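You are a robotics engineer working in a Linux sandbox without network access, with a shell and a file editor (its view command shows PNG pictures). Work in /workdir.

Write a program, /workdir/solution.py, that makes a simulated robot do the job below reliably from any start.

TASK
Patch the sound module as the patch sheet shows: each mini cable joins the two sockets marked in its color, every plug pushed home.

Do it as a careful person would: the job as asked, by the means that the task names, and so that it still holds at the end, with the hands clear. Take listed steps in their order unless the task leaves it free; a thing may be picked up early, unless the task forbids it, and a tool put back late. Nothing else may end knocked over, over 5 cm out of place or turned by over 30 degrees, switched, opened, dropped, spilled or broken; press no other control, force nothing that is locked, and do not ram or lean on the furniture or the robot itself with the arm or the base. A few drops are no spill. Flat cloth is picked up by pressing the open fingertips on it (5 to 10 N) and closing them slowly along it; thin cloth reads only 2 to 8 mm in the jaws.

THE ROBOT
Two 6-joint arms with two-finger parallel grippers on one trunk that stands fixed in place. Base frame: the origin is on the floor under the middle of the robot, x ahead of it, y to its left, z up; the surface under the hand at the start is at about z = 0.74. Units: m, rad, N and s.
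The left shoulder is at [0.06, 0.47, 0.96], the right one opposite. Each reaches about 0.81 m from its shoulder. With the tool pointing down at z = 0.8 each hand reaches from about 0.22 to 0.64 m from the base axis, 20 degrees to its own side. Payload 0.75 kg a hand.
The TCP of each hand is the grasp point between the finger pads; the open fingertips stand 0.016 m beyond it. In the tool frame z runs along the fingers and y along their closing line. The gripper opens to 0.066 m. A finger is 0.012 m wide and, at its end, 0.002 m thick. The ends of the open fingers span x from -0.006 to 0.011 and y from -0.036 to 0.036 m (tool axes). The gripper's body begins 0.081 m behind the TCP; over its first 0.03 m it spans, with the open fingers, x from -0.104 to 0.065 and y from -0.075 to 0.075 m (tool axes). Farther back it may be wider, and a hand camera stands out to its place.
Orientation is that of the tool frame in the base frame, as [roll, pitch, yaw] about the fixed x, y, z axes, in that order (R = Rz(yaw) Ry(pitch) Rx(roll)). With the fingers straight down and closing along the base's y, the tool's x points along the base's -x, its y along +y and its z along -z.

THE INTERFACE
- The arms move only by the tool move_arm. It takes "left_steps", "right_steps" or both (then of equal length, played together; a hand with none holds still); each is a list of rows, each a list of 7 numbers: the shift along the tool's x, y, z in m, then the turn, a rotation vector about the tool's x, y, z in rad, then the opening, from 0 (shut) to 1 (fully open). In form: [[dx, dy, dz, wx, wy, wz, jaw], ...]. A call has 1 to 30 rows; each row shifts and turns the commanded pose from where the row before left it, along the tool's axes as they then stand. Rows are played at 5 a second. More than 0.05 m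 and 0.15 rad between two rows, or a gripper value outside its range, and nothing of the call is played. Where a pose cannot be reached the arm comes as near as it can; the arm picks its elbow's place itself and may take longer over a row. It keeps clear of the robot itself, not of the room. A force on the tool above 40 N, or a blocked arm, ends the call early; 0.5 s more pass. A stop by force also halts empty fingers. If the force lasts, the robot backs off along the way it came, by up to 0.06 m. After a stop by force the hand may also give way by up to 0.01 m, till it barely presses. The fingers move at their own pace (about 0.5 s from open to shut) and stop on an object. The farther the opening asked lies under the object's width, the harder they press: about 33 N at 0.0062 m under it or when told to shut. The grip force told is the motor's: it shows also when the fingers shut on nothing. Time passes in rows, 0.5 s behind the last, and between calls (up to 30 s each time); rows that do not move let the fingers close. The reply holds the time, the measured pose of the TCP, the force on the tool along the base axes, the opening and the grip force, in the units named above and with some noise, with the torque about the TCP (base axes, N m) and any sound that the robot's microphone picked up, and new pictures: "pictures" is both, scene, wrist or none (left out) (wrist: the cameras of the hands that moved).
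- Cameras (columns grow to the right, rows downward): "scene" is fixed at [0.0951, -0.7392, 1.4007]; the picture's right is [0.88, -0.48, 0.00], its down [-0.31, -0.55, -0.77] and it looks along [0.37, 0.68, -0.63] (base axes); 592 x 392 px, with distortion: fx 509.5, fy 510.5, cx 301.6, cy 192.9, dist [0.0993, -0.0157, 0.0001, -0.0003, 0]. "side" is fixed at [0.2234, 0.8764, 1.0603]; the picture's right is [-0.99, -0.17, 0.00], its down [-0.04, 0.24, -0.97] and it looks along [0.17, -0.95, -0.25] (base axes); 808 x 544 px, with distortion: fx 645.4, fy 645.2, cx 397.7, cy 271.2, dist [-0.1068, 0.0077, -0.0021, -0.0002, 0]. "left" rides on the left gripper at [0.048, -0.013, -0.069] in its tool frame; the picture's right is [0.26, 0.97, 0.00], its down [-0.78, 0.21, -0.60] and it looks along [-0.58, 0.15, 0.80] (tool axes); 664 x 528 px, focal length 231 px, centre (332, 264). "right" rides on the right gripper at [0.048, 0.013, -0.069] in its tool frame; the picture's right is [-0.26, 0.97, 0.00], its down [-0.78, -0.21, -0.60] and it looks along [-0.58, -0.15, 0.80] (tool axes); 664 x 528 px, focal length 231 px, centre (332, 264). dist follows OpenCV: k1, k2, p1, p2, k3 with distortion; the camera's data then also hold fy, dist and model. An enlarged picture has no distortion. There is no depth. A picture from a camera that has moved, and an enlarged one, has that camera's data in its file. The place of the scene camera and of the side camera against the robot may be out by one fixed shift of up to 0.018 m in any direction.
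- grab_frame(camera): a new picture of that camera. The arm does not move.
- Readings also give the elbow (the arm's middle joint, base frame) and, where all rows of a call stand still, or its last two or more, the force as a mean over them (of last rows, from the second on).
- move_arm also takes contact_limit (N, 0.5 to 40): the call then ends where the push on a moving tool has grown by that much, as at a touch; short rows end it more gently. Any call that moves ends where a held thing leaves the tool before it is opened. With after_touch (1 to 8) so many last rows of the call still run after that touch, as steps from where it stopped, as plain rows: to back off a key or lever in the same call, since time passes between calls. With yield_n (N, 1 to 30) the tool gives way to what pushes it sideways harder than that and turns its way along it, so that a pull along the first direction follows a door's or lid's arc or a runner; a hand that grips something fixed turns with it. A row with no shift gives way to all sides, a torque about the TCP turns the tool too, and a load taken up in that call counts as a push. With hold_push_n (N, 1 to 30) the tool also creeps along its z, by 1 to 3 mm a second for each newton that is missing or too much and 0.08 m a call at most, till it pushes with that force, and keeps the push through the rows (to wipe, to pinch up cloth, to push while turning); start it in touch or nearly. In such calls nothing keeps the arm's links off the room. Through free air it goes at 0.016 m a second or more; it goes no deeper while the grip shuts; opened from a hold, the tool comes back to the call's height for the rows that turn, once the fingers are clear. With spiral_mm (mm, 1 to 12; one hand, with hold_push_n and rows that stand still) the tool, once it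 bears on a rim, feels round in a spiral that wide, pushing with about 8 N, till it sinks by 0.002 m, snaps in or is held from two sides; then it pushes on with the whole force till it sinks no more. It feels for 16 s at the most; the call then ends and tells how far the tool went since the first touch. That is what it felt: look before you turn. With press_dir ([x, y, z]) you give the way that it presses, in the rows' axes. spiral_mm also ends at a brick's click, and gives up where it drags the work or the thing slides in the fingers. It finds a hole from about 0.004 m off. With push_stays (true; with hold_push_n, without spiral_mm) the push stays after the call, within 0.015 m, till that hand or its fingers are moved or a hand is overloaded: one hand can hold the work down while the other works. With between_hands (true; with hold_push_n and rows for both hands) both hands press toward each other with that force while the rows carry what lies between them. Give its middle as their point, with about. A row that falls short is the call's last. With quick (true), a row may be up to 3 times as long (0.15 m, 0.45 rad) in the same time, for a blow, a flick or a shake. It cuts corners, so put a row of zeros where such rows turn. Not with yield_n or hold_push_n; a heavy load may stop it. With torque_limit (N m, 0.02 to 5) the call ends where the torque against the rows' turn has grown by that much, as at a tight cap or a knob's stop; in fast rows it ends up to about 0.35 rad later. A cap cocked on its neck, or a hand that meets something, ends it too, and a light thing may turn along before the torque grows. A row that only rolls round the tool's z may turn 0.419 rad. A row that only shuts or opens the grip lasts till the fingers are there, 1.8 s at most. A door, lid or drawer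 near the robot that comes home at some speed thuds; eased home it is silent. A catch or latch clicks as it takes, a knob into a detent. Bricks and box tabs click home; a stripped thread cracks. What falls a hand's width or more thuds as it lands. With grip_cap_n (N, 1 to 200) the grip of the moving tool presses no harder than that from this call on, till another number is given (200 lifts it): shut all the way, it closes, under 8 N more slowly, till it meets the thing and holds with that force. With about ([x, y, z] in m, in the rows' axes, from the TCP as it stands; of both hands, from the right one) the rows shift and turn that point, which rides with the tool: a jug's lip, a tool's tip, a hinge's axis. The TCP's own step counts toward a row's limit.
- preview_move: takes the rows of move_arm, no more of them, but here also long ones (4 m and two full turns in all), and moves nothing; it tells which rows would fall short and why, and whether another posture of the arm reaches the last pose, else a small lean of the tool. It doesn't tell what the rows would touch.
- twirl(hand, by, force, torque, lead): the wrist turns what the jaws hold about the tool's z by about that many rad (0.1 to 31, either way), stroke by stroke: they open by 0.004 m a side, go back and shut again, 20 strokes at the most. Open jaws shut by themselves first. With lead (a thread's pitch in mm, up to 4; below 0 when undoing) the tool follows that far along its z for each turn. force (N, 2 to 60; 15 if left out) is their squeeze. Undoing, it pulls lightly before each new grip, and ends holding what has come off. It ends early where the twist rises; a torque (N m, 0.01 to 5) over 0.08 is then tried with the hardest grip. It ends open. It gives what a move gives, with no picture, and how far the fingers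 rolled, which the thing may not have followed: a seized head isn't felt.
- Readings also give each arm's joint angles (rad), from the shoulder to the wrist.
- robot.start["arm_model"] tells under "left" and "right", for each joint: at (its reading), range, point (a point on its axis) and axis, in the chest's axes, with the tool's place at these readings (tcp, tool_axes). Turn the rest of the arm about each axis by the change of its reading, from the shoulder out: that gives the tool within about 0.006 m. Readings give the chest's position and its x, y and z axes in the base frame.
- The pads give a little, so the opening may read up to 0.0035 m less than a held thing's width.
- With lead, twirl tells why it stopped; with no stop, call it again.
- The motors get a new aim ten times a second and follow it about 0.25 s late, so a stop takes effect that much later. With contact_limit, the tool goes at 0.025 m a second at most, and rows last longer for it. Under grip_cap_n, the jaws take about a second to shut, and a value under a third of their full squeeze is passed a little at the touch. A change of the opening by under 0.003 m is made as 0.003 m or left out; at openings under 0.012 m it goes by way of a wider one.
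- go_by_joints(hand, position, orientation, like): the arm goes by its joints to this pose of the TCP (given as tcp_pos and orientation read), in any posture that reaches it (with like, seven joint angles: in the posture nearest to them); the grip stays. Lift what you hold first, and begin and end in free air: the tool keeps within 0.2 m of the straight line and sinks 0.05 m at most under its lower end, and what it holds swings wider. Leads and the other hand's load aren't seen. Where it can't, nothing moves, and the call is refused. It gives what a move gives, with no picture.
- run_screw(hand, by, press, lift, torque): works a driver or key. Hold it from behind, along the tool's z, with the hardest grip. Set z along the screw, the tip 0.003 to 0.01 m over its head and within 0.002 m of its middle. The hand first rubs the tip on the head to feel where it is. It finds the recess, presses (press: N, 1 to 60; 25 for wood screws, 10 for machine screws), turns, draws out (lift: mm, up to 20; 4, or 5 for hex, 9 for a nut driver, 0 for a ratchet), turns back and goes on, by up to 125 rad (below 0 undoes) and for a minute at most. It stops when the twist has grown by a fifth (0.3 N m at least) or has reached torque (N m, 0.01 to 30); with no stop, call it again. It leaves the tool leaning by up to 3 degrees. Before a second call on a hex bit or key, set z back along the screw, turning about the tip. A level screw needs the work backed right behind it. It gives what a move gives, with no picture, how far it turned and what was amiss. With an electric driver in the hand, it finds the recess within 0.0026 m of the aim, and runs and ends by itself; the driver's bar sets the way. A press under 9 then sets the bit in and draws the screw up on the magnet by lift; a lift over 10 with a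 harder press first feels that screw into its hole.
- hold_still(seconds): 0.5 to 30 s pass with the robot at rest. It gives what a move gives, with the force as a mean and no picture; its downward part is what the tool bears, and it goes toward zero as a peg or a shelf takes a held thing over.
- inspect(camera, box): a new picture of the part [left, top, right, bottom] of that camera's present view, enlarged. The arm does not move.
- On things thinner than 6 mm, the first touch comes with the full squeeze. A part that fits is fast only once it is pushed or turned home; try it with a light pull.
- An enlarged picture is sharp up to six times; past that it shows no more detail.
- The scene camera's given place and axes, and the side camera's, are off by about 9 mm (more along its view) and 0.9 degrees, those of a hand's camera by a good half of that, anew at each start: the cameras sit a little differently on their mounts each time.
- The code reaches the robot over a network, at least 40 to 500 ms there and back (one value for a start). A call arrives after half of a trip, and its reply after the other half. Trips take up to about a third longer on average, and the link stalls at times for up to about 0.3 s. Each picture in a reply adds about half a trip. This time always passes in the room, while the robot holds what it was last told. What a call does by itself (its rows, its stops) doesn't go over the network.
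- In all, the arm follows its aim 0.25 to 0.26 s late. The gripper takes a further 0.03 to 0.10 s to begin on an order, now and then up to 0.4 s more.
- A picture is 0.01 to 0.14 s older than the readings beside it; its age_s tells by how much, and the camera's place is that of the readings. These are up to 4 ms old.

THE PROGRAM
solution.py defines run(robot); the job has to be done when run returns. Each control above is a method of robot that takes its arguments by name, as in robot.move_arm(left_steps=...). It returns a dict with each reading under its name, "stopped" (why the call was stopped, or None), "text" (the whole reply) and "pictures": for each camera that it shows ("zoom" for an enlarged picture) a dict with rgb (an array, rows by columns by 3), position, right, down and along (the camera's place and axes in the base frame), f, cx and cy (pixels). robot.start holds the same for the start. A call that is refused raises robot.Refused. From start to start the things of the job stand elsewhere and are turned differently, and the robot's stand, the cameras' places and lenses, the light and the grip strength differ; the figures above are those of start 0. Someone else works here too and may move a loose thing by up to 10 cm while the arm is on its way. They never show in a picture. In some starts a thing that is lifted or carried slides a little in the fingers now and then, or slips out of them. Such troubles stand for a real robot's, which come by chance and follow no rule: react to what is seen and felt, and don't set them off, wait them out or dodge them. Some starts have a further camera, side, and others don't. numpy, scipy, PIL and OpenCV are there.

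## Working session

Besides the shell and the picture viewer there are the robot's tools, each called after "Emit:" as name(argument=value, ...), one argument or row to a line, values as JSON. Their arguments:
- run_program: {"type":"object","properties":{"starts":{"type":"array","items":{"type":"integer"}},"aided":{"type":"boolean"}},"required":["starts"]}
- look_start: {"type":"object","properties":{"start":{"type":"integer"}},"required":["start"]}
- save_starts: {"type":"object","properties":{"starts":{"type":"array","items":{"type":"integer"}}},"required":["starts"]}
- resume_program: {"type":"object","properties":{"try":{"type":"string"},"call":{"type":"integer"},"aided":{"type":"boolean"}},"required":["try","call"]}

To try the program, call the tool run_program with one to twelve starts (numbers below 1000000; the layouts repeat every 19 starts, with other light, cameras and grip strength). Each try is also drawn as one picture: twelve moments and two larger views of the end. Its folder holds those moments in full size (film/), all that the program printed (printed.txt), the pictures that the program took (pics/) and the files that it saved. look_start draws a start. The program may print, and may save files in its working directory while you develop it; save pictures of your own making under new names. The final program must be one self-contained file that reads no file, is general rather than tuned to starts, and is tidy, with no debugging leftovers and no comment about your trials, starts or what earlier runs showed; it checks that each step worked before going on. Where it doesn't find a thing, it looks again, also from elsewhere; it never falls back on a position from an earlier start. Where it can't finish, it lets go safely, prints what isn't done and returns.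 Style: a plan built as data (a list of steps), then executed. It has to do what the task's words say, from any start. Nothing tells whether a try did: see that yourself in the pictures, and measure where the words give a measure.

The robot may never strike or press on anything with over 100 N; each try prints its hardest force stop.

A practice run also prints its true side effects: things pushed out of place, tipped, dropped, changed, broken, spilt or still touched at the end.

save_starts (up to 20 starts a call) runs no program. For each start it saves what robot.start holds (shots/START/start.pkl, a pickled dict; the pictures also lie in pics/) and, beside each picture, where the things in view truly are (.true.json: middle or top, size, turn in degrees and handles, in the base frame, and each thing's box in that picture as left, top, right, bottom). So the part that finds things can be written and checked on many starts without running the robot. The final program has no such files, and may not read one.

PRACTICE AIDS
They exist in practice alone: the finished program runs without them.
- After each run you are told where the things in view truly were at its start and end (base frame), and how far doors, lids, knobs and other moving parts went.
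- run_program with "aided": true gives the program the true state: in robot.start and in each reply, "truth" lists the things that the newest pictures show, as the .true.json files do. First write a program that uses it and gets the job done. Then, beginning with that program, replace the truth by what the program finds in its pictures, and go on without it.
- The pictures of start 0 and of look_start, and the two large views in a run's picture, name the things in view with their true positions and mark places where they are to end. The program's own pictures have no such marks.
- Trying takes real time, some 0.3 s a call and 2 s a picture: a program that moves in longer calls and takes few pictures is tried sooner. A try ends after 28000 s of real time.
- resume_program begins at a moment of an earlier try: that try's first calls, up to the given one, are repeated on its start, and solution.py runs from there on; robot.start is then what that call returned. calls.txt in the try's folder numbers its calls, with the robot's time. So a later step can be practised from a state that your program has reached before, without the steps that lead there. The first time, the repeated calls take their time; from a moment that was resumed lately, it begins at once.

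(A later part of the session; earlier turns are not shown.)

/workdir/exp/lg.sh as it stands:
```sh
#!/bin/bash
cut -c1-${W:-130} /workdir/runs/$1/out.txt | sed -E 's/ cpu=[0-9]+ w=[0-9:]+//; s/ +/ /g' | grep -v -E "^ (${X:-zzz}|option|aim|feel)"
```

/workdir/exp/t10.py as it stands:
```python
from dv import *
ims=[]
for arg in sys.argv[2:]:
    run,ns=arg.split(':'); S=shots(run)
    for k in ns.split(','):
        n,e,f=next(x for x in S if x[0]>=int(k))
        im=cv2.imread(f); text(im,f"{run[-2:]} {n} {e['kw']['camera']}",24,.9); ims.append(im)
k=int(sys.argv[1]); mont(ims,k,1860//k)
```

View /workdir/v/a.png

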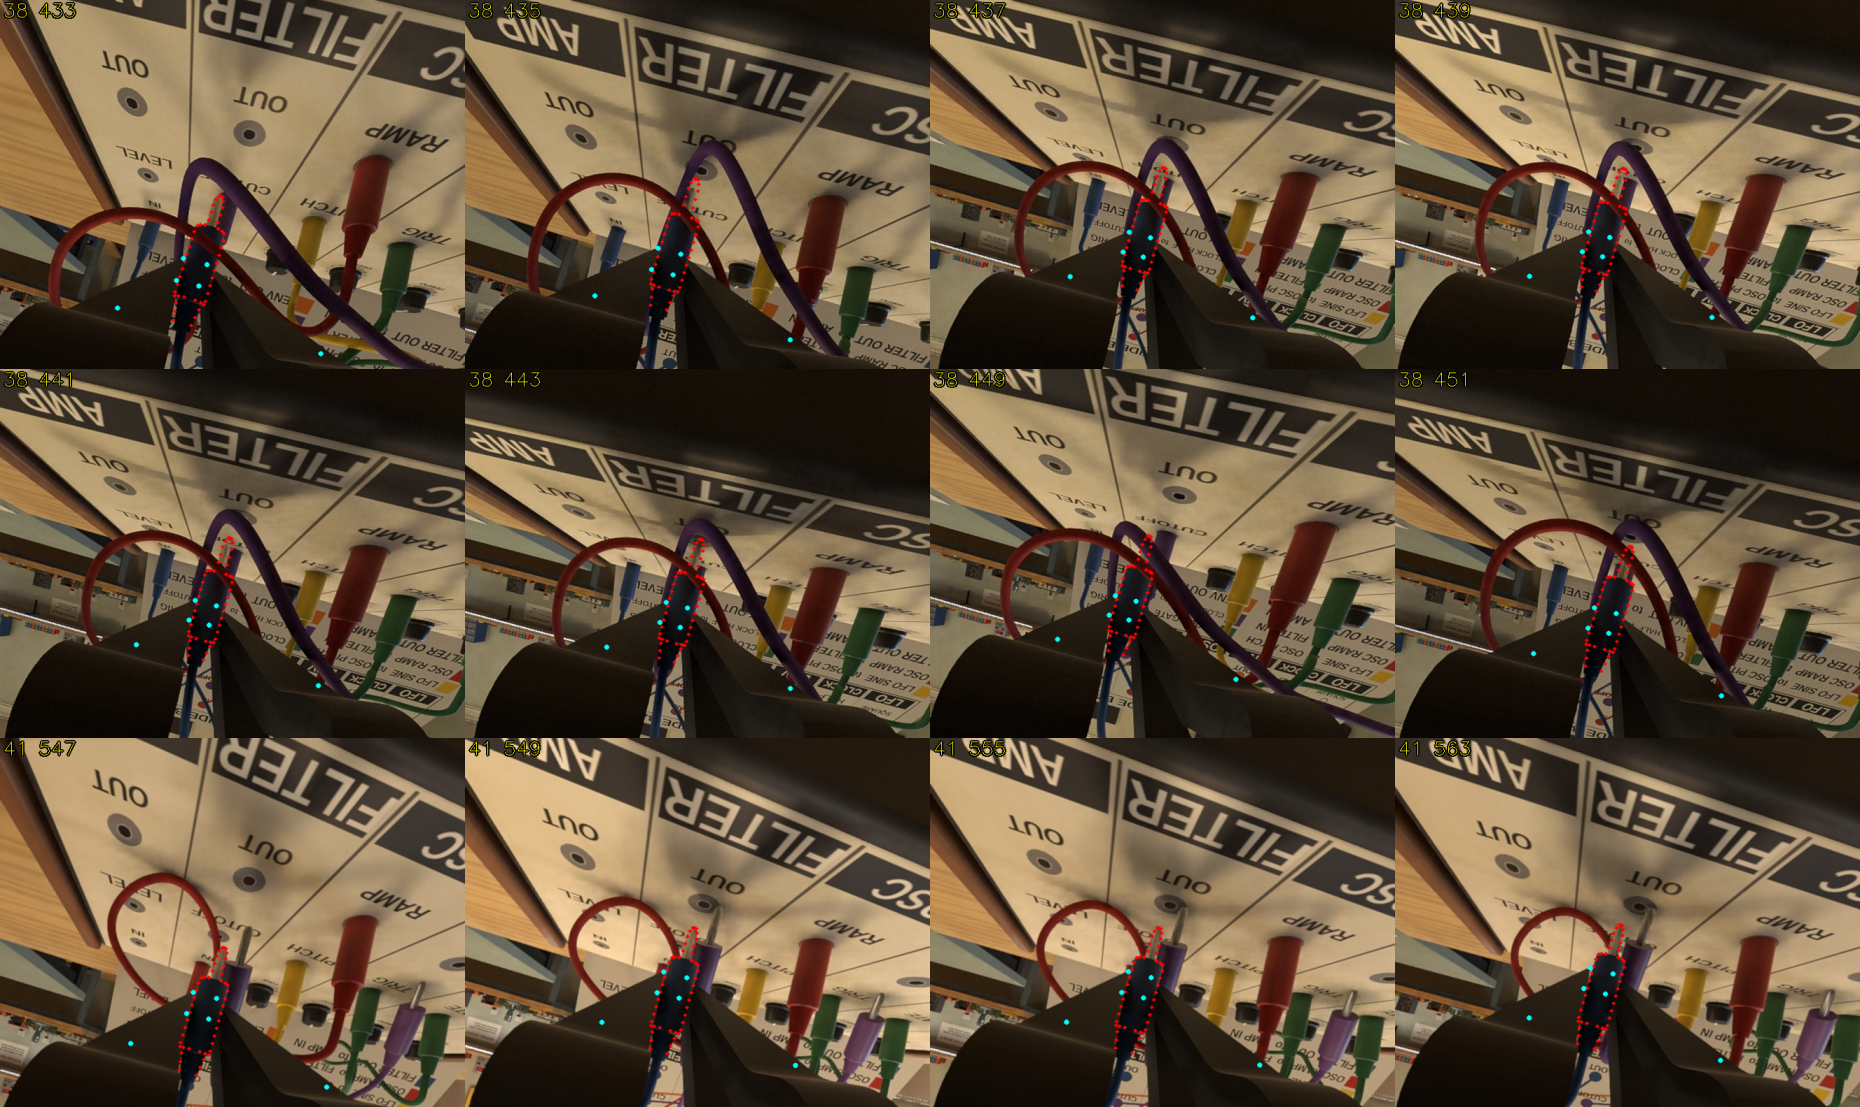

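```bash
cd /workdir; for s in 39 42 47; do echo == $s; grep -B7 "panel was lost" runs/031_start$s/out.txt | grep -v "aim\|^   grip" | sed -E 's/ cpu=[0-9]+ w=[0-9:]+//; s/ +/ /g' | cut -c1-110 | head -24; grep -A1 "panel was lost" runs/031_start$s/out.txt | grep recover | cut -c1-12 | tr '\n' ' '; done; cat src/d_board.py
```

```text
== 39
 try -0.3 [0. 0. 0.]
 pin [ 4.2 0.8 11.7] [0.5 1.1] 148 0.54 [-1.7 -0.7 1.1] 3
 standing 1.13 [ 0.9 1.2 -4.2] [-0.2 3.3] rim 4.3 held [ 0.4 0.5 -4.3] [-1.1 -2.3 4.6]
 drive 5 False [-0.8 0.2 -3.7] [ 0.2 -4.1 7.1]
blue: the panel was lost from sight
--
 pin [0.2 1.6 9.3] [-0.1 0.8] 156 0.58 [ 1.5 -0.4 2. ] 5
 try -0.3 [0. 0. 0.]
 pin [ 3. -0.1 6.7] [-0.2 0.9] 159 0.57 [-1.1 -0.9 1.6] 6
orange: the panel was lost from sight
--
 try -0.3 [0. 0. 0.]
 pin [ 3.8 -0.1 9.8] [-0.1 0.6] 152 0.49 [-2.8 -1.2 1.6] 10
 standing 0.95 [ 0.7 0.6 -3.3] [-1.3 2.4] rim 3.4 held [ 0.2 -0.2 -3.5] [-1.6 -1.2 4.3]
 drive 5 False [-0.9 0.6 -4.5] [0.3 0. 3.2]
orange: the panel was lost from sight
--
 pin [ 4.4 -0.1 7.8] [-0.1 -0.1] 180 0.63 [0.8 0.4 1.4] 15
 pin [2.1 0.3 7. ] [-0.3 -0.4] 170 0.6 [-0.7 -0.1 0. ] 16
 standing 1.06 [ 0.7 1.3 -3.3] [-0.9 2.1] rim 3.3 held [ 0. -0.2 -3.4] [ 0.7 -0.8 2.3]
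 drive 5 False [-0.6 0.1 -4.6] [ 1.9 -0.8 0.4]
orange: the panel was lost from sight
--
 pin [-0.9 0.3 7. ] [-0.1 0.6] 171 0.63 [ 1.5 -1.3 1.7] 19
[345 t=500 c [617 t=844 c [635 t=862 c [658 t=885 c [674 t=902 c == 42
 pin [1.1 0.8 8. ] [-0.4 -0.2] 185 0.65 [-2.6 -0.1 1.2] 6
 pin [2.5 1.2 9. ] [-0.4 -0.9] 183 0.65 [-2.2 0. 2.2] 7
orange: the panel was lost from sight
--
 pin [-0.3 0.9 6.9] [-0.1 0.9] 163 0.52 [-3.4 -1. 2.4] 13
 pin [1.4 1. 6.2] [0. 0.9] 150 0.5 [-1.8 -1.4 0.8] 14
orange: the panel was lost from sight
[577 t=783 c [599 t=804 c == 47
[494 t=712] spread
[497 t=718] hover ('left', (0, 2), 48)
 hover 10.08 [-0.68 0.42 2.37 -1.97 0.75 2.71]
 panel [ 1.8 1.8 -8.2] 163 0.62
[499 t=723] enter ('left', (0, 2), 48)
orange: the panel was lost from sight
[502 t=726] recover orange
[507 t=730] hover ('left', (0, 2), 48)
 hover 10.92 [-0.68 0.43 2.37 -1.99 0.77 2.73]
 panel [ 1.9 2.8 -7.4] 176 0.67
[509 t=734] enter ('left', (0, 2), 48)
orange: the panel was lost from sight
[512 t=736] recover orange
[517 t=741] hover ('left', (0, 2), 48)
 hover 10.72 [-0.68 0.42 2.37 -1.99 0.76 2.73]
 panel [ 2.6 2. -8. ] 178 0.65
[519 t=743] enter ('left', (0, 2), 48)
orange: the panel was lost from sight
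[522 t=745] recover orange
[527 t=750] hover ('left', (0, 2), 48)
 hover 10.7 [-0.68 0.42 2.37 -1.99 0.76 2.73]
 panel [ 3.1 0.7 -8.2] 151 0.49
[529 t=752] enter ('left', (0, 2), 48)
orange: the panel was lost from sight
[502 t=726 c [512 t=736 c [522 t=745 c [532 t=754 c 
# ------------------------------------------- the panel, the sheet, the fingers

TABLE_Z, PANEL_Z = 0.74, 0.785
SHEET_SLOPE, SHEET_FOOT, SHEET_TOP, SHEET_SIDE = 61 * DEG, -0.204, 0.097, 0.21
# Sockets as (row, column): row 0 is at the front, column 0 on the left.
SOCKETS = [(row, column) for row in range(3) for column in range(6) if row < 2 or column > 3]


def edge(start, end, light, count):
    """Rows of (point, tangent, direction to the light side) along a straight edge."""
    return np.c_[np.linspace(start, end, count), np.tile([*unit(np.subtract(end, start)), *light], (count, 1))]


def edge_pixels(picture, pose, edges):
    """Pixels of edge points, their normals in the picture, and pixels per metre across them."""
    points, tangents, light = edges[:, :3], edges[:, 3:6], edges[:, 6:]
    seen = picture.pixel(carry(pose, points))
    across = unit((picture.pixel(carry(pose, points + 1e-4 * tangents)) - seen)[:, ::-1] * (1, -1))
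    scale = ((picture.pixel(carry(pose, points + 1e-4 * light)) - seen) * across).sum(1) * 1e4
    return seen, across * np.sign(scale)[:, None], abs(scale)


def fit_edges(picture, pose, edges, reaches, stiffness=(1e4,) * 3 + (1e2,) * 3, anchor=None):
    """Pull a rigid model's edges onto the picture's: its pose in the camera, hits and hit rate."""
    offsets = np.linspace(-1, 1, 25)
    for reach in reaches:
        seen, across, scale = edge_pixels(picture, pose, edges)
        shown = picture.shows(seen, 4) & (carry(pose, edges[:, :3])[:, 2] > 0.02) & picture.clear(seen)
        if shown.sum() < 20:
            return pose, 0, 0
        points, seen, across = edges[shown, :3], seen[shown], across[shown]
        span = np.maximum(scale[shown] * reach, 2.5)
        line = seen[:, None] + across[:, None] * np.outer(span, offsets)[..., None]
        light, dark = (sample(picture.level, line + sign * across[:, None]) for sign in (1, -1))
        rise = (light - dark) / light.mean(1, keepdims=True)
        offset, strength = peaks(rise * (1 - 0.4 * offsets ** 2), offsets)
        found, sharp = seen + across * (offset * span)[:, None], strength > 0.08
        for narrowing in 0.7 ** np.arange(6):
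            placed = carry(pose, points)
            miss = ((found - picture.pixel(placed)) * across).sum(1)
            slope = picture.slope(placed, across)
            weight = sharp / (1 + (miss / np.maximum(0.4, 0.5 * span * narrowing)) ** 2) ** 2
            pose = stepped(pose, np.c_[slope, np.cross(placed, slope)], miss, weight, stiffness, anchor)
    hits = sharp & (abs(miss) < 0.8)
    return pose, hits.sum(), np.average(hits, weights=scale[shown].clip(1, 4000))


def stepped(pose, slopes, misses, weights, stiffness, anchor=None):
    """The pose after one least-squares step; a stiffness holds it toward the anchor."""
    drift = np.eye(4) if anchor is None else pose @ inverse(anchor)
    pull = slopes.T * weights
    step = np.linalg.solve(pull @ slopes + np.diag(stiffness),
                           pull @ misses - stiffness * np.r_[drift[:3, 3], rotation_vector(drift)])
    return frame(rotation(step[3:]), step[:3]) @ pose


class Board:
    """A light, flat face with the sockets as dark dots, column lines, headers and a border.

    Its frame has x along the columns, y to the left and z out of the face.
    """

    def __init__(self, pitch, radius, header, back, side):
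        self.pitch, self.radius = np.array(pitch), radius
        self.dots = np.array([[(r - 1) * pitch[0], (2.5 - c) * pitch[1], 0] for r, c in SOCKETS])
        turns = about(Z, np.arange(16) * np.pi / 8)
        edges = [np.c_[dot + radius * turns[..., 0], turns[..., 1], turns[..., 0]] for dot in self.dots]
        front, rear = header + 0.004, back - 0.005
        for sign in (-1, 1):
            for y in np.arange(-2, 3) * pitch[1] + sign * 0.0004:
                edges.append(edge((front, y, 0), (rear, y, 0), sign * Y, 10))
            edges.append(edge((front, sign * side, 0), (rear, sign * side, 0), -sign * Y, 20))
        for y in (np.arange(6) - 2.5) * pitch[1]:
            edges.append(edge((header, y - 0.4 * pitch[1], 0), (header, y + 0.4 * pitch[1], 0), X, 8))
        self.edges = np.vstack(edges + [edge((back, -0.95 * side, 0), (back, 0.95 * side, 0), -X, 30)])

    def dot(self, socket):
        return self.dots[SOCKETS.index(socket)]

    def fit(self, picture, pose):
        return fit_edges(picture, pose, self.edges, (0.003, 0.002, 0.001, 0.001))

    def dark_dots(self, picture, guess, spread):
        """Places in the guessed plane where the picture shows dots of the right size."""
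        cell = self.radius / 6
        half = self.pitch * (1.6, 3.1) + spread
        x, y = np.meshgrid(*(np.arange(-h, h, cell / 2) for h in half), indexing="ij")
        pixels = picture.pixel(carry(guess, np.stack([x, y, 0 * x], -1)))
        flat = np.where(picture.shows(pixels), np.log(sample(picture.level, pixels)), 0)
        flat = blur(cv2.resize(flat, None, fx=0.5, fy=0.5, interpolation=cv2.INTER_AREA), 0.8)
        cells = np.stack(np.indices(flat.shape)[::-1], -1)
        contrast = np.sort([sample(flat, cells + 8.5 * way) - sample(flat, cells + 4 * way)
                            for way in about(Z, np.arange(12) * np.pi / 6)[:, :2, 0]], 0).clip(None, 0.6)
        score = contrast[1] - 0.3 * (contrast[10] - contrast[1]) + 0.1 * contrast.mean(0).clip(0)
        tops = np.argwhere((score == cv2.dilate(score, np.ones((11, 11)))) & (score > 0.04))
        return (tops[np.argsort(-score[tuple(tops.T)])[:40]] + 0.25) * cell - half

    @staticmethod
    def pose_from_dots(picture, guess, dots, pixels):
        pose, dots, across = guess, np.repeat(dots, 2, 0), np.tile(np.eye(2), (len(dots), 1))
        for narrowing in 0.6 ** np.arange(8):
            placed = carry(pose, dots)
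            metres = placed[:, 2] / picture.focus
            miss = ((np.repeat(pixels, 2, 0) - picture.pixel(placed)) * across).sum(1) * metres
            slope = picture.slope(placed, across) * metres[:, None]
            weight = 1 / (1 + (miss / (0.03 * narrowing + 0.001)) ** 2)
            pose = stepped(pose, np.c_[slope, np.cross(placed, slope)], miss, weight, (1e-3,) * 3 + (1e-4,) * 3, guess)
        return pose

    def settle(self, picture, pose, pixels):
        """Fit the board from a rough pose: first to the nearest of the dots at these pixels, then to edges."""
        rays, eye = picture.ray(pixels) @ pose[:3, :3], inverse(pose)[:3, 3]
        gaps = length(self.dots[:, None] - eye + rays * eye[2] / rays[:, 2:])
        near = gaps.min(1, initial=1) < 0.011
        if near.sum() >= 4:
            pose = self.pose_from_dots(picture, pose, self.dots[near], pixels[gaps.argmin(1)[near]])
        return self.fit(picture, pose)

    def find(self, picture, guess, spread, marks=()):
        """The board's pose in the camera's frame, within spread of the guess, or None.

        marks are pairs of a point on the board and the colour that it has.
        """
        places = self.dark_dots(picture, guess, spread)
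        pixels = picture.pixel(carry(guess, np.c_[places, np.zeros(len(places))]))
        seen, model = places @ (1, 1j), self.dots[:, :2] @ (1, 1j)
        matches = set()
        for a, b in itertools.permutations(seen, 2):
            twist = (b - a) / (1j * self.pitch[1])
            if abs(abs(twist) - 1) > 0.25 or abs(np.angle(twist)) > 0.45:
                continue
            for dot in model[abs(model - a) < 1.3 * spread]:
                gaps = abs((a + twist * (model - dot))[:, None] - seen)
                near = gaps.min(1) < 0.005 + 0.05 * abs(model - dot)
                if near.sum() >= 3:
                    matches.add(tuple(np.where(near, gaps.argmin(1), -1)))
        steps = [step for step in (seen[:5, None] - model).ravel() if abs(step) < min(spread, 0.045)]
        starts = [guess @ shift((step.real, step.imag, 0)) for step in [0j] + steps[:5]]
        starts += [self.pose_from_dots(picture, guess, self.dots[match >= 0], pixels[match[match >= 0]])
                   for match in map(np.array, sorted(matches, key=lambda m: m.count(-1))[:4])]
        likeness = {colour: picture.likeness(colour) for _, colour in marks}

        def merit(fit):
            spots = [(picture.pixel(carry(fit[0], [point])), colour) for point, colour in marks]
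            shares = [sample(likeness[colour], spot)[0] for spot, colour in spots if picture.shows(spot) & picture.clear(spot)]
            return fit[1] * fit[2] * (0.3 + np.mean(shares + [0.5]))

        def best_of(starts):
            return max([fit for start in starts for fit in (self.fit(picture, start), self.settle(picture, start, pixels))], key=merit)

        best = best_of(starts)
        # The pattern repeats: where the guess is loose, the neighbouring readings must fit worse.
        for _ in range(4 if spread > 0.02 else 0):
            rival = best_of([best[0] @ shift([*step, 0]) for step in [(0, 1), (0, -1), (1, 0), (-1, 0)] * self.pitch])
            if merit(rival) <= merit(best):
                break
            best = rival
        self.last = best  # DEV
        return best[0] if best[1] >= (70 if spread > 0.02 else 30) and best[2] >= 0.45 else None


PANEL = Board((0.046, 0.048), 0.0061, header=-0.0761, back=0.073, side=0.1485)
SHEET = Board((0.0472, 0.0622), 0.0085, header=-0.0747, back=0.064, side=0.188)


def finger_edges(opening, sign):
    """The outline of one finger's end as the hand's camera sees it, in the tool frame."""
    edges = np.vstack([edge((0.0008, 0, 0.016), (0.0075, 0, 0.016), Z, 10),
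                       edge((-0.0013, 0, 0.014), (-0.0062, 0, -0.014), -X, 12),
                       edge((0.0117, -0.0012, 0.010), (0.0155, 0.0042, -0.006), X + Y, 10)])
    edges[:, 1] += opening / 2
    return edges * np.tile((1, sign, 1), 3)


def finger_corners(opening, sign):
    """Points whose hull is what one finger hides from the hand's camera."""
    corners = np.array([(-0.001, 0, 0.0165), (0.009, 0, 0.0165), (-0.013, 0, -0.052),
                        (0.023, 0.015, -0.038), (0, 0.04, -0.05)])
    return (corners + opening / 2 * Y) * (1, sign, 1)


def find_mount(pictures, mount, opening):
    """The camera's true pose in the tool frame, from where it sees the open fingertips before various backgrounds; or None."""
    edges = np.vstack([finger_edges(opening, sign) for sign in (-1, 1)])
    tool = inverse(mount)
    across = 2.5 * edge_pixels(pictures[0], tool, edges)[1]
    shifts = np.transpose(combinations(*[np.linspace(-0.014, 0.014, 25)] * 3))
    pixels = pictures[0].pixel(carry(tool, edges[:, :3]) + shifts[:, None])
    contrasts = np.log([sample(picture.level, pixels + across) / sample(picture.level, pixels - across) for picture in pictures])
    best = shift(shifts[np.tanh(contrasts / 0.3).sum((0, 2)).argmax()]) @ tool
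    pose, _, rate = max((fit_edges(picture, best, edges, (0.0012, 0.001, 0.001), (1e4,) * 3 + (5e3,) * 3, tool)
                         for picture in pictures), key=lambda fit: fit[2])
    return inverse(pose) if rate > 0.75 else None
```

```bash
cd /workdir/exp; python3 t10.py 4 031_start39:344,616,634,657 031_start42:576,598 031_start47:501,511 031_start37:560,600 031_start43:560,640 >/dev/null; cat ../src/c_picture.py
```

```text
# ------------------------------------------------------------------ pictures

# Colours as (log red/green, log blue/green).
COLOURS = {"green": (-0.29, -0.42), "yellow": (0.28, -1.12), "red": (1.0, -0.26),
           "purple": (0.38, 0.35), "blue": (-0.15, 0.19), "orange": (0.7, -0.9)}
BACKGROUND = [(0.04, -0.05), (0.12, -0.22), (0.26, -0.48), (0.38, -0.62), (0.47, -0.5), (0.3, -0.25), (0, -0.25)]


def sample(image, pixels):
    """The image's values at pixel positions of any array shape."""
    shape = pixels.shape[:-1]
    grid = np.clip(pixels, -1e4, 1e4).astype(np.float32).reshape(-1, shape[-1], 2)
    values = cv2.remap(image, grid[..., 0], grid[..., 1], cv2.INTER_LINEAR, borderMode=cv2.BORDER_REPLICATE)
    return values.reshape(shape + image.shape[2:])


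def blur(image, sigma):
    return cv2.GaussianBlur(image.astype(np.float32), (0, 0), sigma)


def peaks(scores, offsets):
    """For each row of scores: the offset of its peak, between samples, and the peak's height."""
    k = np.clip(scores.argmax(1), 1, len(offsets) - 2)
    before, top, after = (scores[np.arange(len(k)), k + i] for i in (-1, 0, 1))
    part = np.clip(0.5 * (before - after) / np.minimum(before - 2 * top + after, -1e-9), -1, 1)
    return offsets[k] + part * (offsets[1] - offsets[0]), top


def colour_tables():
    """For each colour, a table from chroma (50 cells a unit, 0 in the middle) to likeness, 0 to 1."""
    chroma = np.stack(np.meshgrid(*[np.arange(-100, 101) / 50] * 2), -1)[:, :, None]
    gaps = {name: length(chroma - np.outer((0.8, 1, 1.2), colour)).min(2) for name, colour in COLOURS.items()}
    background = length(chroma - BACKGROUND).min(2)
    rivals = {name: np.min([background] + [gaps[other] for other in gaps if other != name], 0) for name in gaps}
    return {name: np.clip(0.5 + 1.1 * (rivals[name] - gaps[name]) / (rivals[name] + gaps[name]), 0, 1).astype(np.float32)
            for name in gaps}


COLOUR_TABLES = colour_tables()


class Picture:
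    """A hand camera's picture, with its pinhole model and its pose in the base frame."""

    def __init__(self, data):
        self.rgb, self.focus = data["rgb"], data["f"]
        self.centre = np.array([data["cx"], data["cy"]]) - 0.5
        self.size = np.array(self.rgb.shape[1::-1])
        axes = Rotation.from_matrix(np.transpose([data["right"], data["down"], data["along"]]))
        self.pose = frame(axes.as_matrix(), data["position"])
        self.smooth = blur(self.rgb, 0.8) + 12
        self.level = 0.5 * (self.smooth.min(2) + self.smooth.mean(2))
        self.hidden = np.zeros(self.level.shape, np.uint8)

    def pixel(self, points):
        return points[..., :2] / np.maximum(points[..., 2:], 1e-4) * self.focus + self.centre

    def ray(self, pixels):
        slope = (pixels - self.centre) / self.focus
        return unit(np.concatenate([slope, np.ones_like(slope[..., :1])], -1))

    def slope(self, points, across):
        """How far points move across the picture, in given directions, per metre of their shift."""
        depth = points[:, 2:]
        return np.c_[across, -(across * points[:, :2]).sum(1, keepdims=True) / depth] * self.focus / depth

    def shows(self, pixels, border=1):
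        return ((pixels >= border) & (pixels <= self.size - 1 - border)).all(-1)

    def hide(self, corners):
        """Mark what lies behind the hull of these points as hidden."""
        cv2.fillConvexPoly(self.hidden, cv2.convexHull(self.pixel(corners).round().astype(np.int32)), 1)

    def clear(self, pixels):
        return sample(self.hidden, pixels) == 0

    def likeness(self, colour):
        """How much each pixel looks like this colour, from 0 to 1."""
        chroma = np.log(self.smooth[..., ::2] / self.smooth[..., 1:2])
        return sample(COLOUR_TABLES[colour], 100 + 50 * chroma)
```

View /workdir/v/a.png

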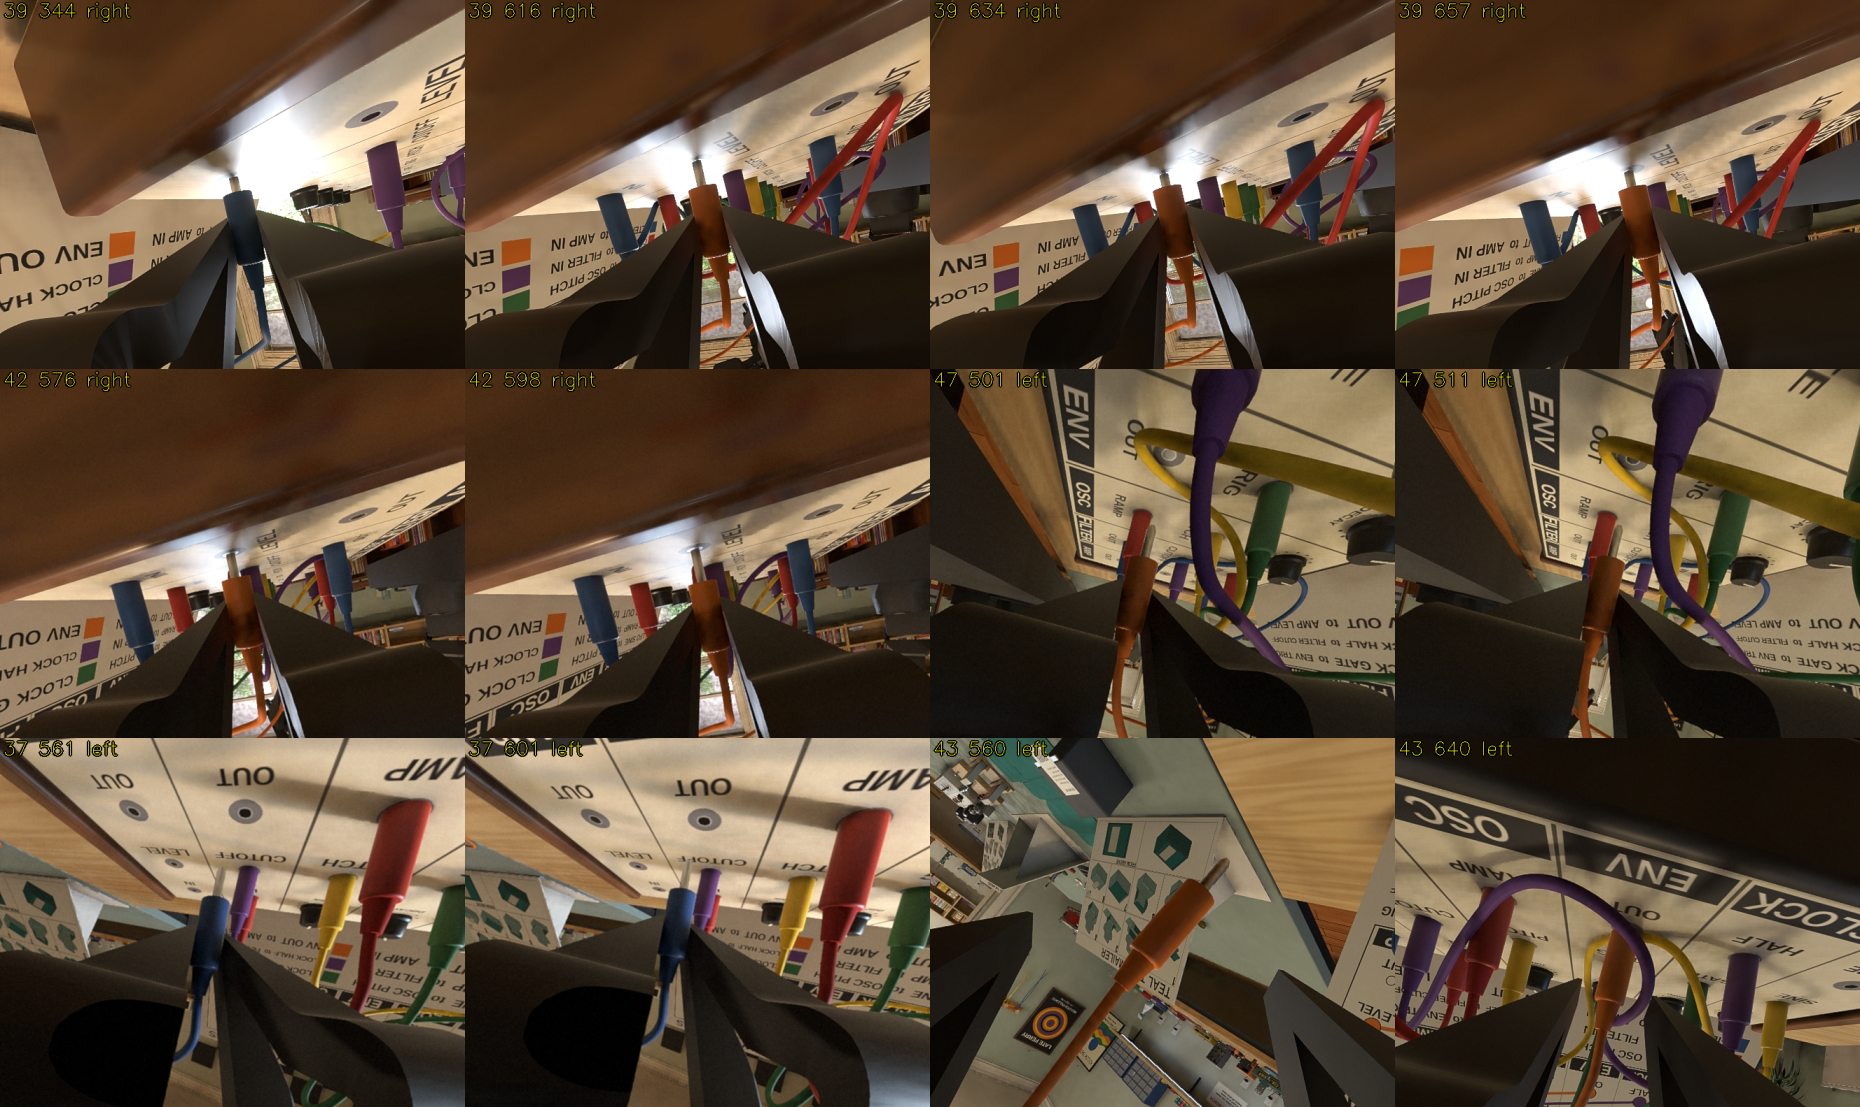

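```bash
cd /workdir; X="home|over|regrip|pin|standing" exp/lg.sh 031_start41 | awk '/pick purple/{on=1} on' | head -64; grep -n "^30[3-6]\b" runs/031_start41/calls.txt | cut -c1-200
```

```text
[295 t=391] pick purple
 pick [5.43, inf, 5.43, inf] left [0.411 0.339 0.739] 85.0 0.024499999999999997
 touch 0.6 0.764 [-17.4 9.1 29.3]
 STOPPED 304 stopped in row 1 (left hand): the held thing left the tool; the commanded pose is now the measured one
 STOPPED 305 stopped in row 1 (left hand): the held thing left the tool; the commanded pose is now the measured one
purple: a move ended early (stopped in row 1 (left hand): the held thing left the tool; the commanded pose is now the measured one
[305 t=402] recover purple
[307 t=404] pick purple
 pick [5.53, inf, 5.76, inf] left [0.415 0.331 0.74 ] 85.0 0.024499999999999997
 touch 4.1 0.7623 [-3.5 -4.4 24. ]
 shut 0.0099 [ 0.6 -0.8 -1.8]
 resting [ 0. 0. -0.004] 240 1.3 [ 0.4 0.4 -0.4 -0.7 0.5 -0.4] 0.099
[324 t=419] swivel left
 swivel 0.0143 [-7.9 4.7 18. ]
 grip 1.01 back 28.6 depth -3.7 [68. -1.4]
 swivel 0.0145 [-5.3 3. 12. ]
 grip 0.99 back 28.1 depth -5.5 [69.1 -2.2]
 swivel 0.0145 [-4.6 3.2 15.1]
 grip 0.99 back 28.1 depth -5.5 [68.9 -2. ]
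[333 t=435] lift left
[336 t=450] take_hanging right
 approach 10 -28 0.051 [ 0.51 0.14 1.56 0.9 1.01 -0.68] [0.433 0. 0.973] [ 0. -0. -1.]
 not seen 0.08
 approach 30 -21 0.043 [ 0.33 0.75 1.48 1.75 1.14 -2.47] [ 0.568 -0.014 0.895] [ 0.57 0.49 -0.66]
 not seen 0.025
 not seen 0.045
 not seen 0.08
purple: the purple plug is not where it was expected
[349 t=465] recover purple
 grip 0.89 back 28.1 depth -5.5 [65.3 -8.4]
[353 t=469] take_hanging right
 approach -60 -28 0.051 [ 1.31 0.18 1.5 -0.91 1.1 1.97] [0.433 0. 0.973] [ 0. -0. -1.]
 approach -50 -14 0.033 [ 1.26 1. 1.26 -1.97 1.39 2.84] [0.522 0.054 0.907] [ 0.76 0.2 -0.62]
 not seen 0.025
 not seen 0.045
 not seen 0.08
purple: the purple plug is not where it was expected
[365 t=490] recover purple
 grip 0.89 back 28.9 depth -3.2 [64.4 -7.2]
[369 t=494] take_hanging right
 approach 20 -7 0.071 [ 0.49 0.03 2.15 1.82 0.79 -2.05] [0.433 0. 0.973] [ 0. -0. -1.]
 not seen 0.08
 not seen 0.14
 approach 40 -21 0.079 [ 0.25 0.27 1.48 1.35 1.41 -1.34] [0.433 0. 1.063] [ 0. -0. -1.]
 not seen 0.08
 not seen 0.14
 approach 20 -21 0.079 [ 0.23 -0.08 2.22 1.6 1.06 -1.72] [0.433 0. 0.973] [ 0. -0. -1.]
 not seen 0.08
 not seen 0.14
purple: the cable's free plug was not seen
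[389 t=528] recover purple
 grip 1.06 back 27.8 depth -6.5 [ 67.2 -10.2]
[393 t=532] put_down
[393 t=532] lift left
 resting [-0.04 0.01 0.005] 210 1.3 [-0.1 0.4 0.7 -0.2 -0.3 -0.4] 0.108
[399 t=548] pick purple
 pick [0.23, inf, 0.79, inf] left [0.375 0.288 0.738] 85.0 0.024499999999999997
purple: the purple plug has been moved
[404 t=553] recover purple
[406 t=556] pick purple
 pick [0.22, inf, -1.08, inf] left [0.545 0.545 0.751] 85.0 0.024499999999999997
purple: the left hand does not get over the purple plug
[424 t=573] recover purple
[424 t=573] pick purple
303:303 398.8 s move_arm
304:304 401.0 s move_arm
305:305 401.6 s move_arm
306:306 402.6 s move_arm
```

```bash
cd /workdir/exp; python3 t10.py 4 031_start41:297,299,301,309,311,313,326,331,339,344,356,373,401,403,408,420 >/dev/null; X="regrip|pin|standing" ./lg.sh 031_start41 | awk '/pick purple/{on=1} on' | head -22 | grep over
```

```text
 over [ 0.7 -4. -40.8] [0.4106 0.3345 0.742 ] [-1. -0.06 -0. ] [0.1 0.2 1.2]
 over [-0.4 -2.4 -1.6] [0.4103 0.3322 0.7422] [-1. -0.05 -0. ] [-2.2 1.4 7.9]
[305 t=402] recover purple
 over [ -2.9 -6.2 -42.2] [0.4159 0.3262 0.741 ] [-0.99 0.13 0.04] [ 1.4 -0.6 2.3]
 over [ 3.2 1.8 -4.3] [0.4155 0.3252 0.7417] [-0.99 0.14 0.01] [-4.7 1.1 9.1]
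 over [ 4.4 3.3 -2.6] [0.4164 0.323 0.7425] [-0.99 0.13 0.04] [ 4.8 -5.9 18.7]
 over [ 5.2 -1.2 -2.7] [0.4141 0.3237 0.7422] [-0.99 0.13 -0. ] [ 6.6 -3.1 6.1]
 over [ 3. -2.3 -3.1] [0.4143 0.3236 0.7422] [-0.99 0.13 -0. ] [ 8.9 -2. 6.9]
```

View /workdir/v/a.png

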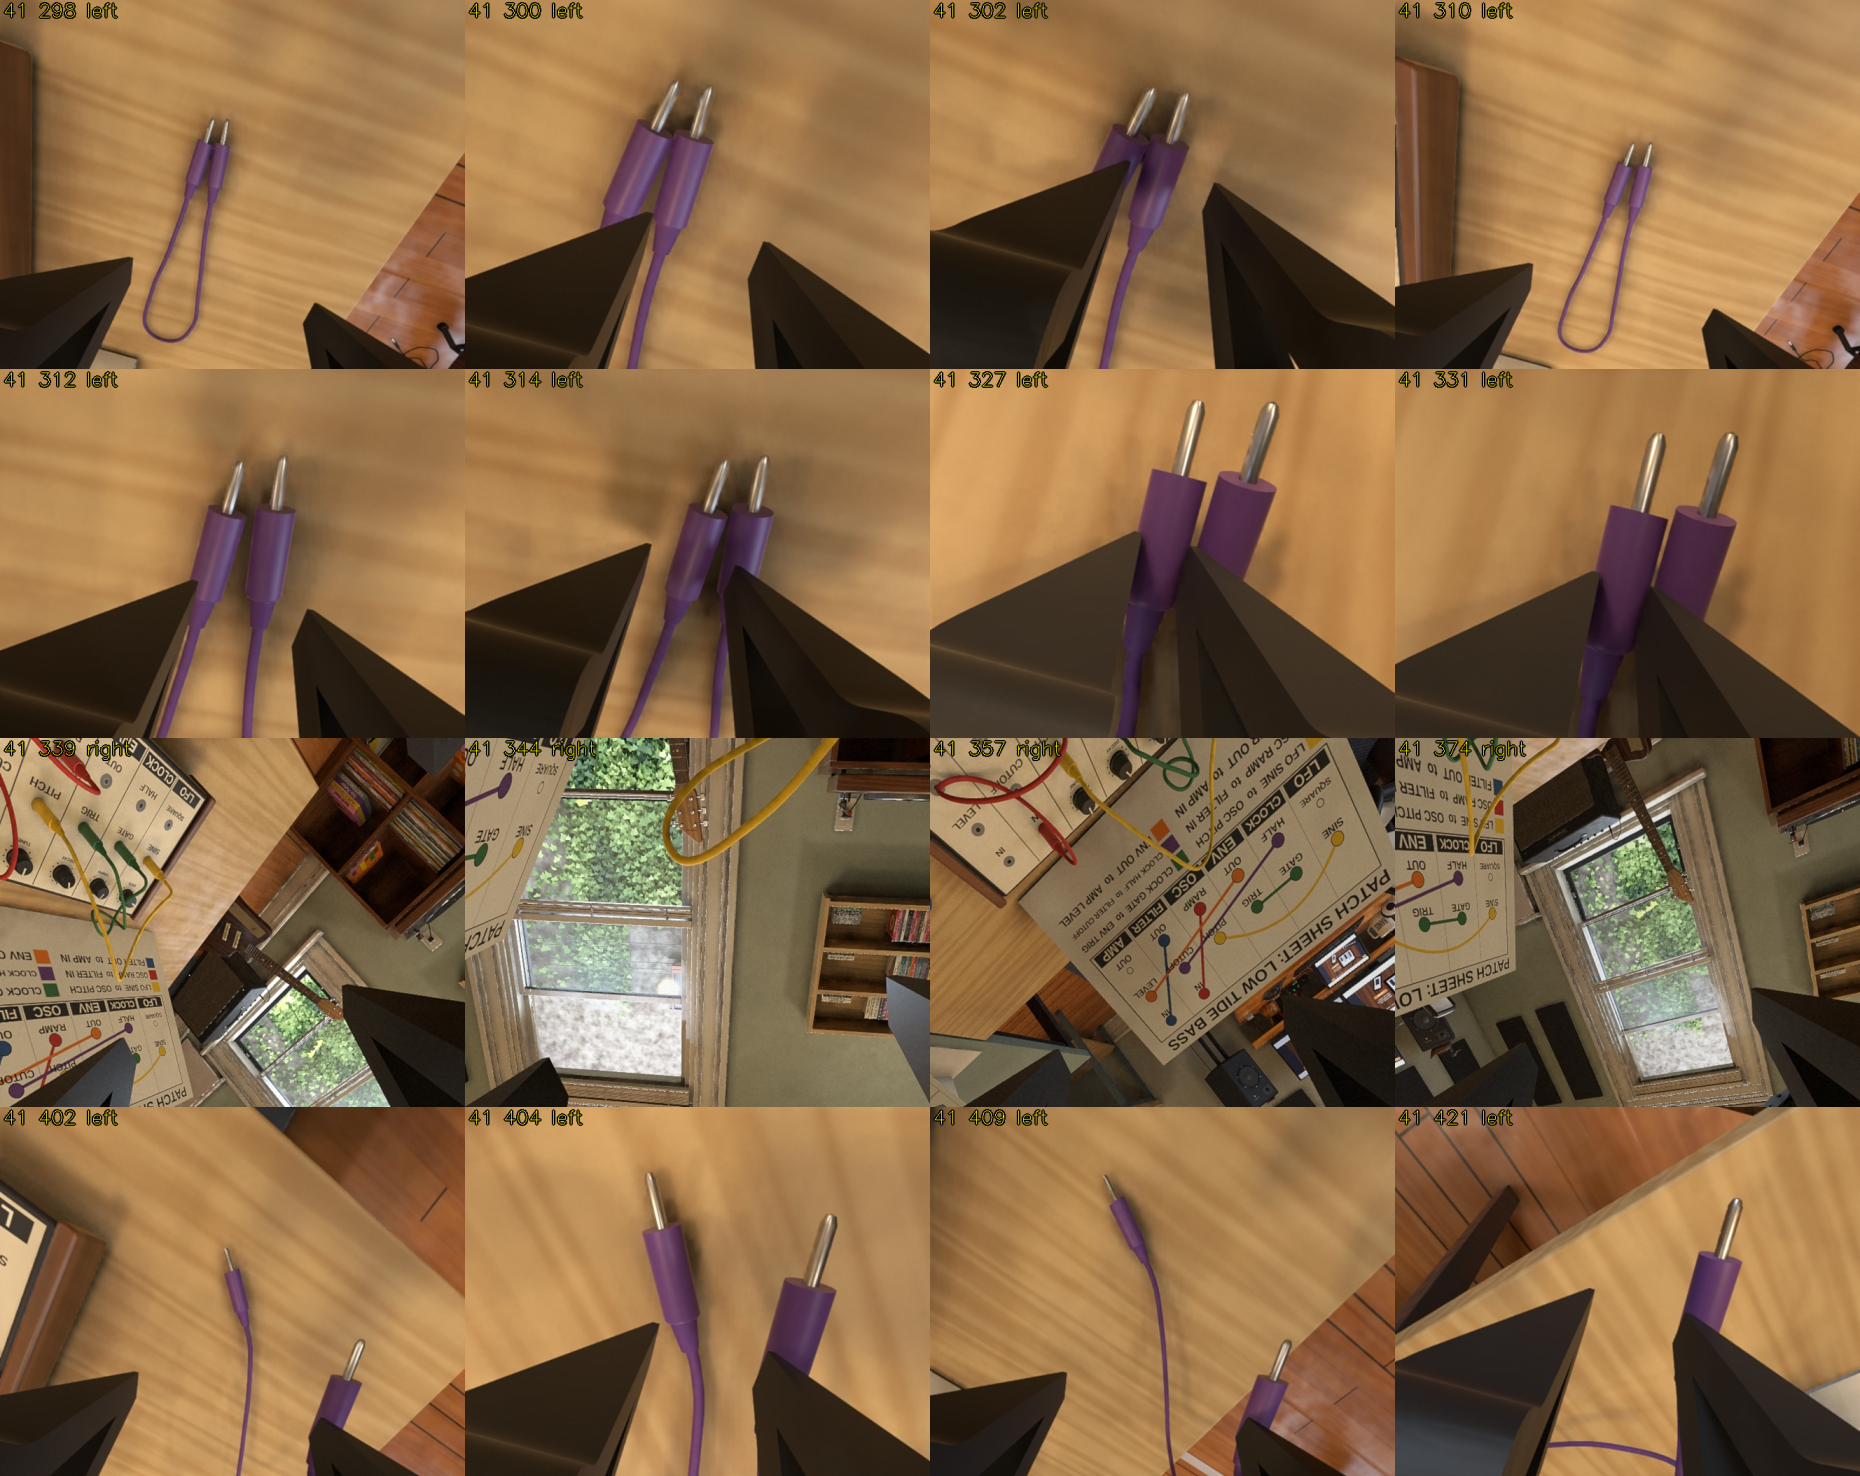

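```bash
cd /workdir; X="over|regrip|pin|standing|try|panel|drive" exp/lg.sh 031_start45 | awk '/pick blue/{on=1} on' | head -56; X="over|regrip|pin|standing|try|panel|drive" exp/lg.sh 031_start45 | awk '/pick green/{on=1} on' | head -40 | grep -B16 -A3 "cannot go"
```

```text
[459 t=592] pick blue
 pick [1.42, 1.13, 1.09, 1.14] left [0.349 0.007 0.73 ] 105.0 0.024499999999999997
 touch 6.0 0.7567 [-6.9 8.8 9.1]
 shut 0.0096 [ 3.3 -8.2 -3.6]
 resting [0.018 0.03 0.001] 15 3.2 [-0.1 0.2 -0. 0.6 0.1 2.4] 0.011
[472 t=606] swivel left
 HEARD 474 heard: thud
 swivel 0.0075 [-3.3 4.1 5.3]
 grip 1.1 back 26.8 depth 4.0 [57. -0.6]
[478 t=621] lift left
[480 t=628] take_hanging right
 approach 0 -28 0.051 [ 0.59 0.03 1.7 0.82 0.8 -0.49] [0.436 0. 0.973] [ 0. -0. -1.]
 approach 10 -35 0.034 [ 0.51 0.78 0.72 1.04 1.56 -0.07] [0.413 0.017 0.982] [-0.52 -0.1 -0.85]
 home [-66.9 -1.8 59.6] 3.5 [-0.54 -0.15 -0.83] [-8.5 -3.8 -2.3]
 home [-16.7 4.4 12.1] 0.8 [-0.53 -0.15 -0.84] [-7.9 -5.9 -2.4]
 home [-5.6 4.8 4. ] 8.8 [-0.48 -0.3 -0.82] [-7.9 -6.9 0.1]
blue: the right hand cannot go straight there
[490 t=639] recover blue
 grip 1.02 back 26.9 depth 4.2 [57.1 -1.4]
[493 t=641] recover blue
 grip 1.01 back 26.8 depth 4.0 [57. -1.4]
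[496 t=643] recover blue
 grip 1.01 back 26.8 depth 3.9 [57. -1.4]
[499 t=645] take_hanging right
 approach 0 -28 0.051 [ 0.59 0.03 1.7 0.82 0.8 -0.49] [0.436 0. 0.973] [ 0. -0. -1.]
 approach 20 0 0.023 [ 0.65 0.73 0.56 0.62 1.6 -0.42] [0.415 0.011 0.972] [-0.45 -0.18 -0.87]
 home [-63.9 -2.1 52.8] 3.7 [-0.48 -0.23 -0.84] [-7.2 -5.6 -3.3]
blue: the right hand cannot go straight there
[505 t=653] recover blue
 grip 1.0 back 25.7 depth 1.1 [52.5 3.8]
[508 t=655] recover blue
 grip 1.0 back 25.6 depth 0.6 [52.7 3.2]
[511 t=657] recover blue
 grip 1.01 back 25.6 depth 0.8 [52.9 3.3]
[514 t=659] take_hanging right
 approach 30 -7 0.071 [ 0.39 0.17 1.96 1.6 1.01 -1.94] [0.436 0. 0.973] [ 0. -0. -1.]
 approach 30 -7 0.059 [ 0.53 0.5 1.33 1.15 1.23 -0.94] [0.396 0.017 0.965] [-0.51 -0.28 -0.81]
 home [-68.5 -4.7 12.1] 0.4 [-0.5 -0.28 -0.82] [-5.7 -3.1 -1.3]
 home [-21.5 2.7 0.5] 1.4 [-0.5 -0.26 -0.83] [-5.2 -4.2 -0.7]
 home [ 1.5 1.3 -1.9] 1.8 [-0.5 -0.25 -0.83] [-5.5 -4.3 -0.2]
 shut 0.0096 [-0.1 0. -0.3]
 grip 1.03 back 18.3 depth 9.5 [72. -5.5]
[527 t=673] take_hanging right
[527 t=673] spread
 approach -30 -35 0.009 [0.92 0.6 0.68 0.07 1.47 0.87] [0.402 0.02 0.973] [-0.45 -0.36 -0.82]
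 home [-68.5 -0.1 32.6] 4.3 [-0.41 -0.32 -0.86] [-5.1 -6.8 -4.8]
 home [-32.4 9.6 9.7] 7.5 [-0.25 -0.49 -0.83] [-1.2 -1.4 0. ]
 home [-14.2 8. -10.9] 0.1 [-0.28 -0.4 -0.87] [-5. -8.5 -1.5]
blue: the right hand cannot go straight there
[539 t=694] recover blue
 grip 1.01 back 26.6 depth 3.2 [57.6 -1.7]
[543 t=698] take_hanging right
 approach 10 -28 0.051 [ 0.5 0.15 1.55 0.9 1.01 -0.67] [0.436 0. 0.973] [ 0. -0. -1.]
 approach 20 35 0.008 [ 0.85 0.58 0.75 0.16 1.37 -0.7 ] [0.428 0.016 0.967] [-0.46 -0.29 -0.84]
 home [-58.2 -9.5 39.6] 3.2 [-0.47 -0.25 -0.85] [-5.1 -4.5 -2.9]
 home [-24.4 -7.9 13.9] 9.5 [-0.31 -0.43 -0.85] [-6.6 -6.3 -1.8]
[27 t=42] lift left
[30 t=55] take_hanging right
 approach 10 -28 0.054 [ 0.5 0.11 1.65 0.98 0.93 -0.76] [0.44 0. 0.973] [ 0. -0. -1.]
 approach 10 -28 0.052 [ 0.6 0.18 1.65 0.99 0.81 -0.78] [ 0.425 -0.01 0.975] [ 0.02 -0.01 -1. ]
 home [-57.6 3. 45. ] 2.6 [ 0.03 0.02 -1. ] [ 0.1 -1. 0.9]
 home [-22.8 1.9 15.5] 3.2 [ 0.02 -0.02 -1. ] [-4. -3.2 0.1]
 home [-0.9 0.6 -1.5] 0.6 [ 0.02 -0.02 -1. ] [-4.5 -3.4 -0.8]
 shut 0.0096 [ 0.1 -0.1 1. ]
 grip 1.05 back 27.4 depth 7.7 [57.4 6.2]
[43 t=70] spread
 grip 1.1 back 26.2 depth 2.5 [64.5 -0.7]
 grip 1.36 back 27.2 depth 7.7 [53.4 4.6]
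[46 t=75] take_hanging left
[46 t=75] spread
 approach -20 21 0.03 [-0.66 0.59 0.74 -0.59 1.45 0.36] [ 0.431 -0.012 0.994] [-0.12 0.21 -0.97]
 home [-57.9 -1.3 52.6] 11.3 [-0.17 0.38 -0.91] [-7.6 5.8 -4.1]
green: the left hand cannot go straight there
[54 t=88] recover green
 grip 1.02 back 27.2 depth 7.6 [52.6 4.8]
[58 t=92] take_hanging left
```

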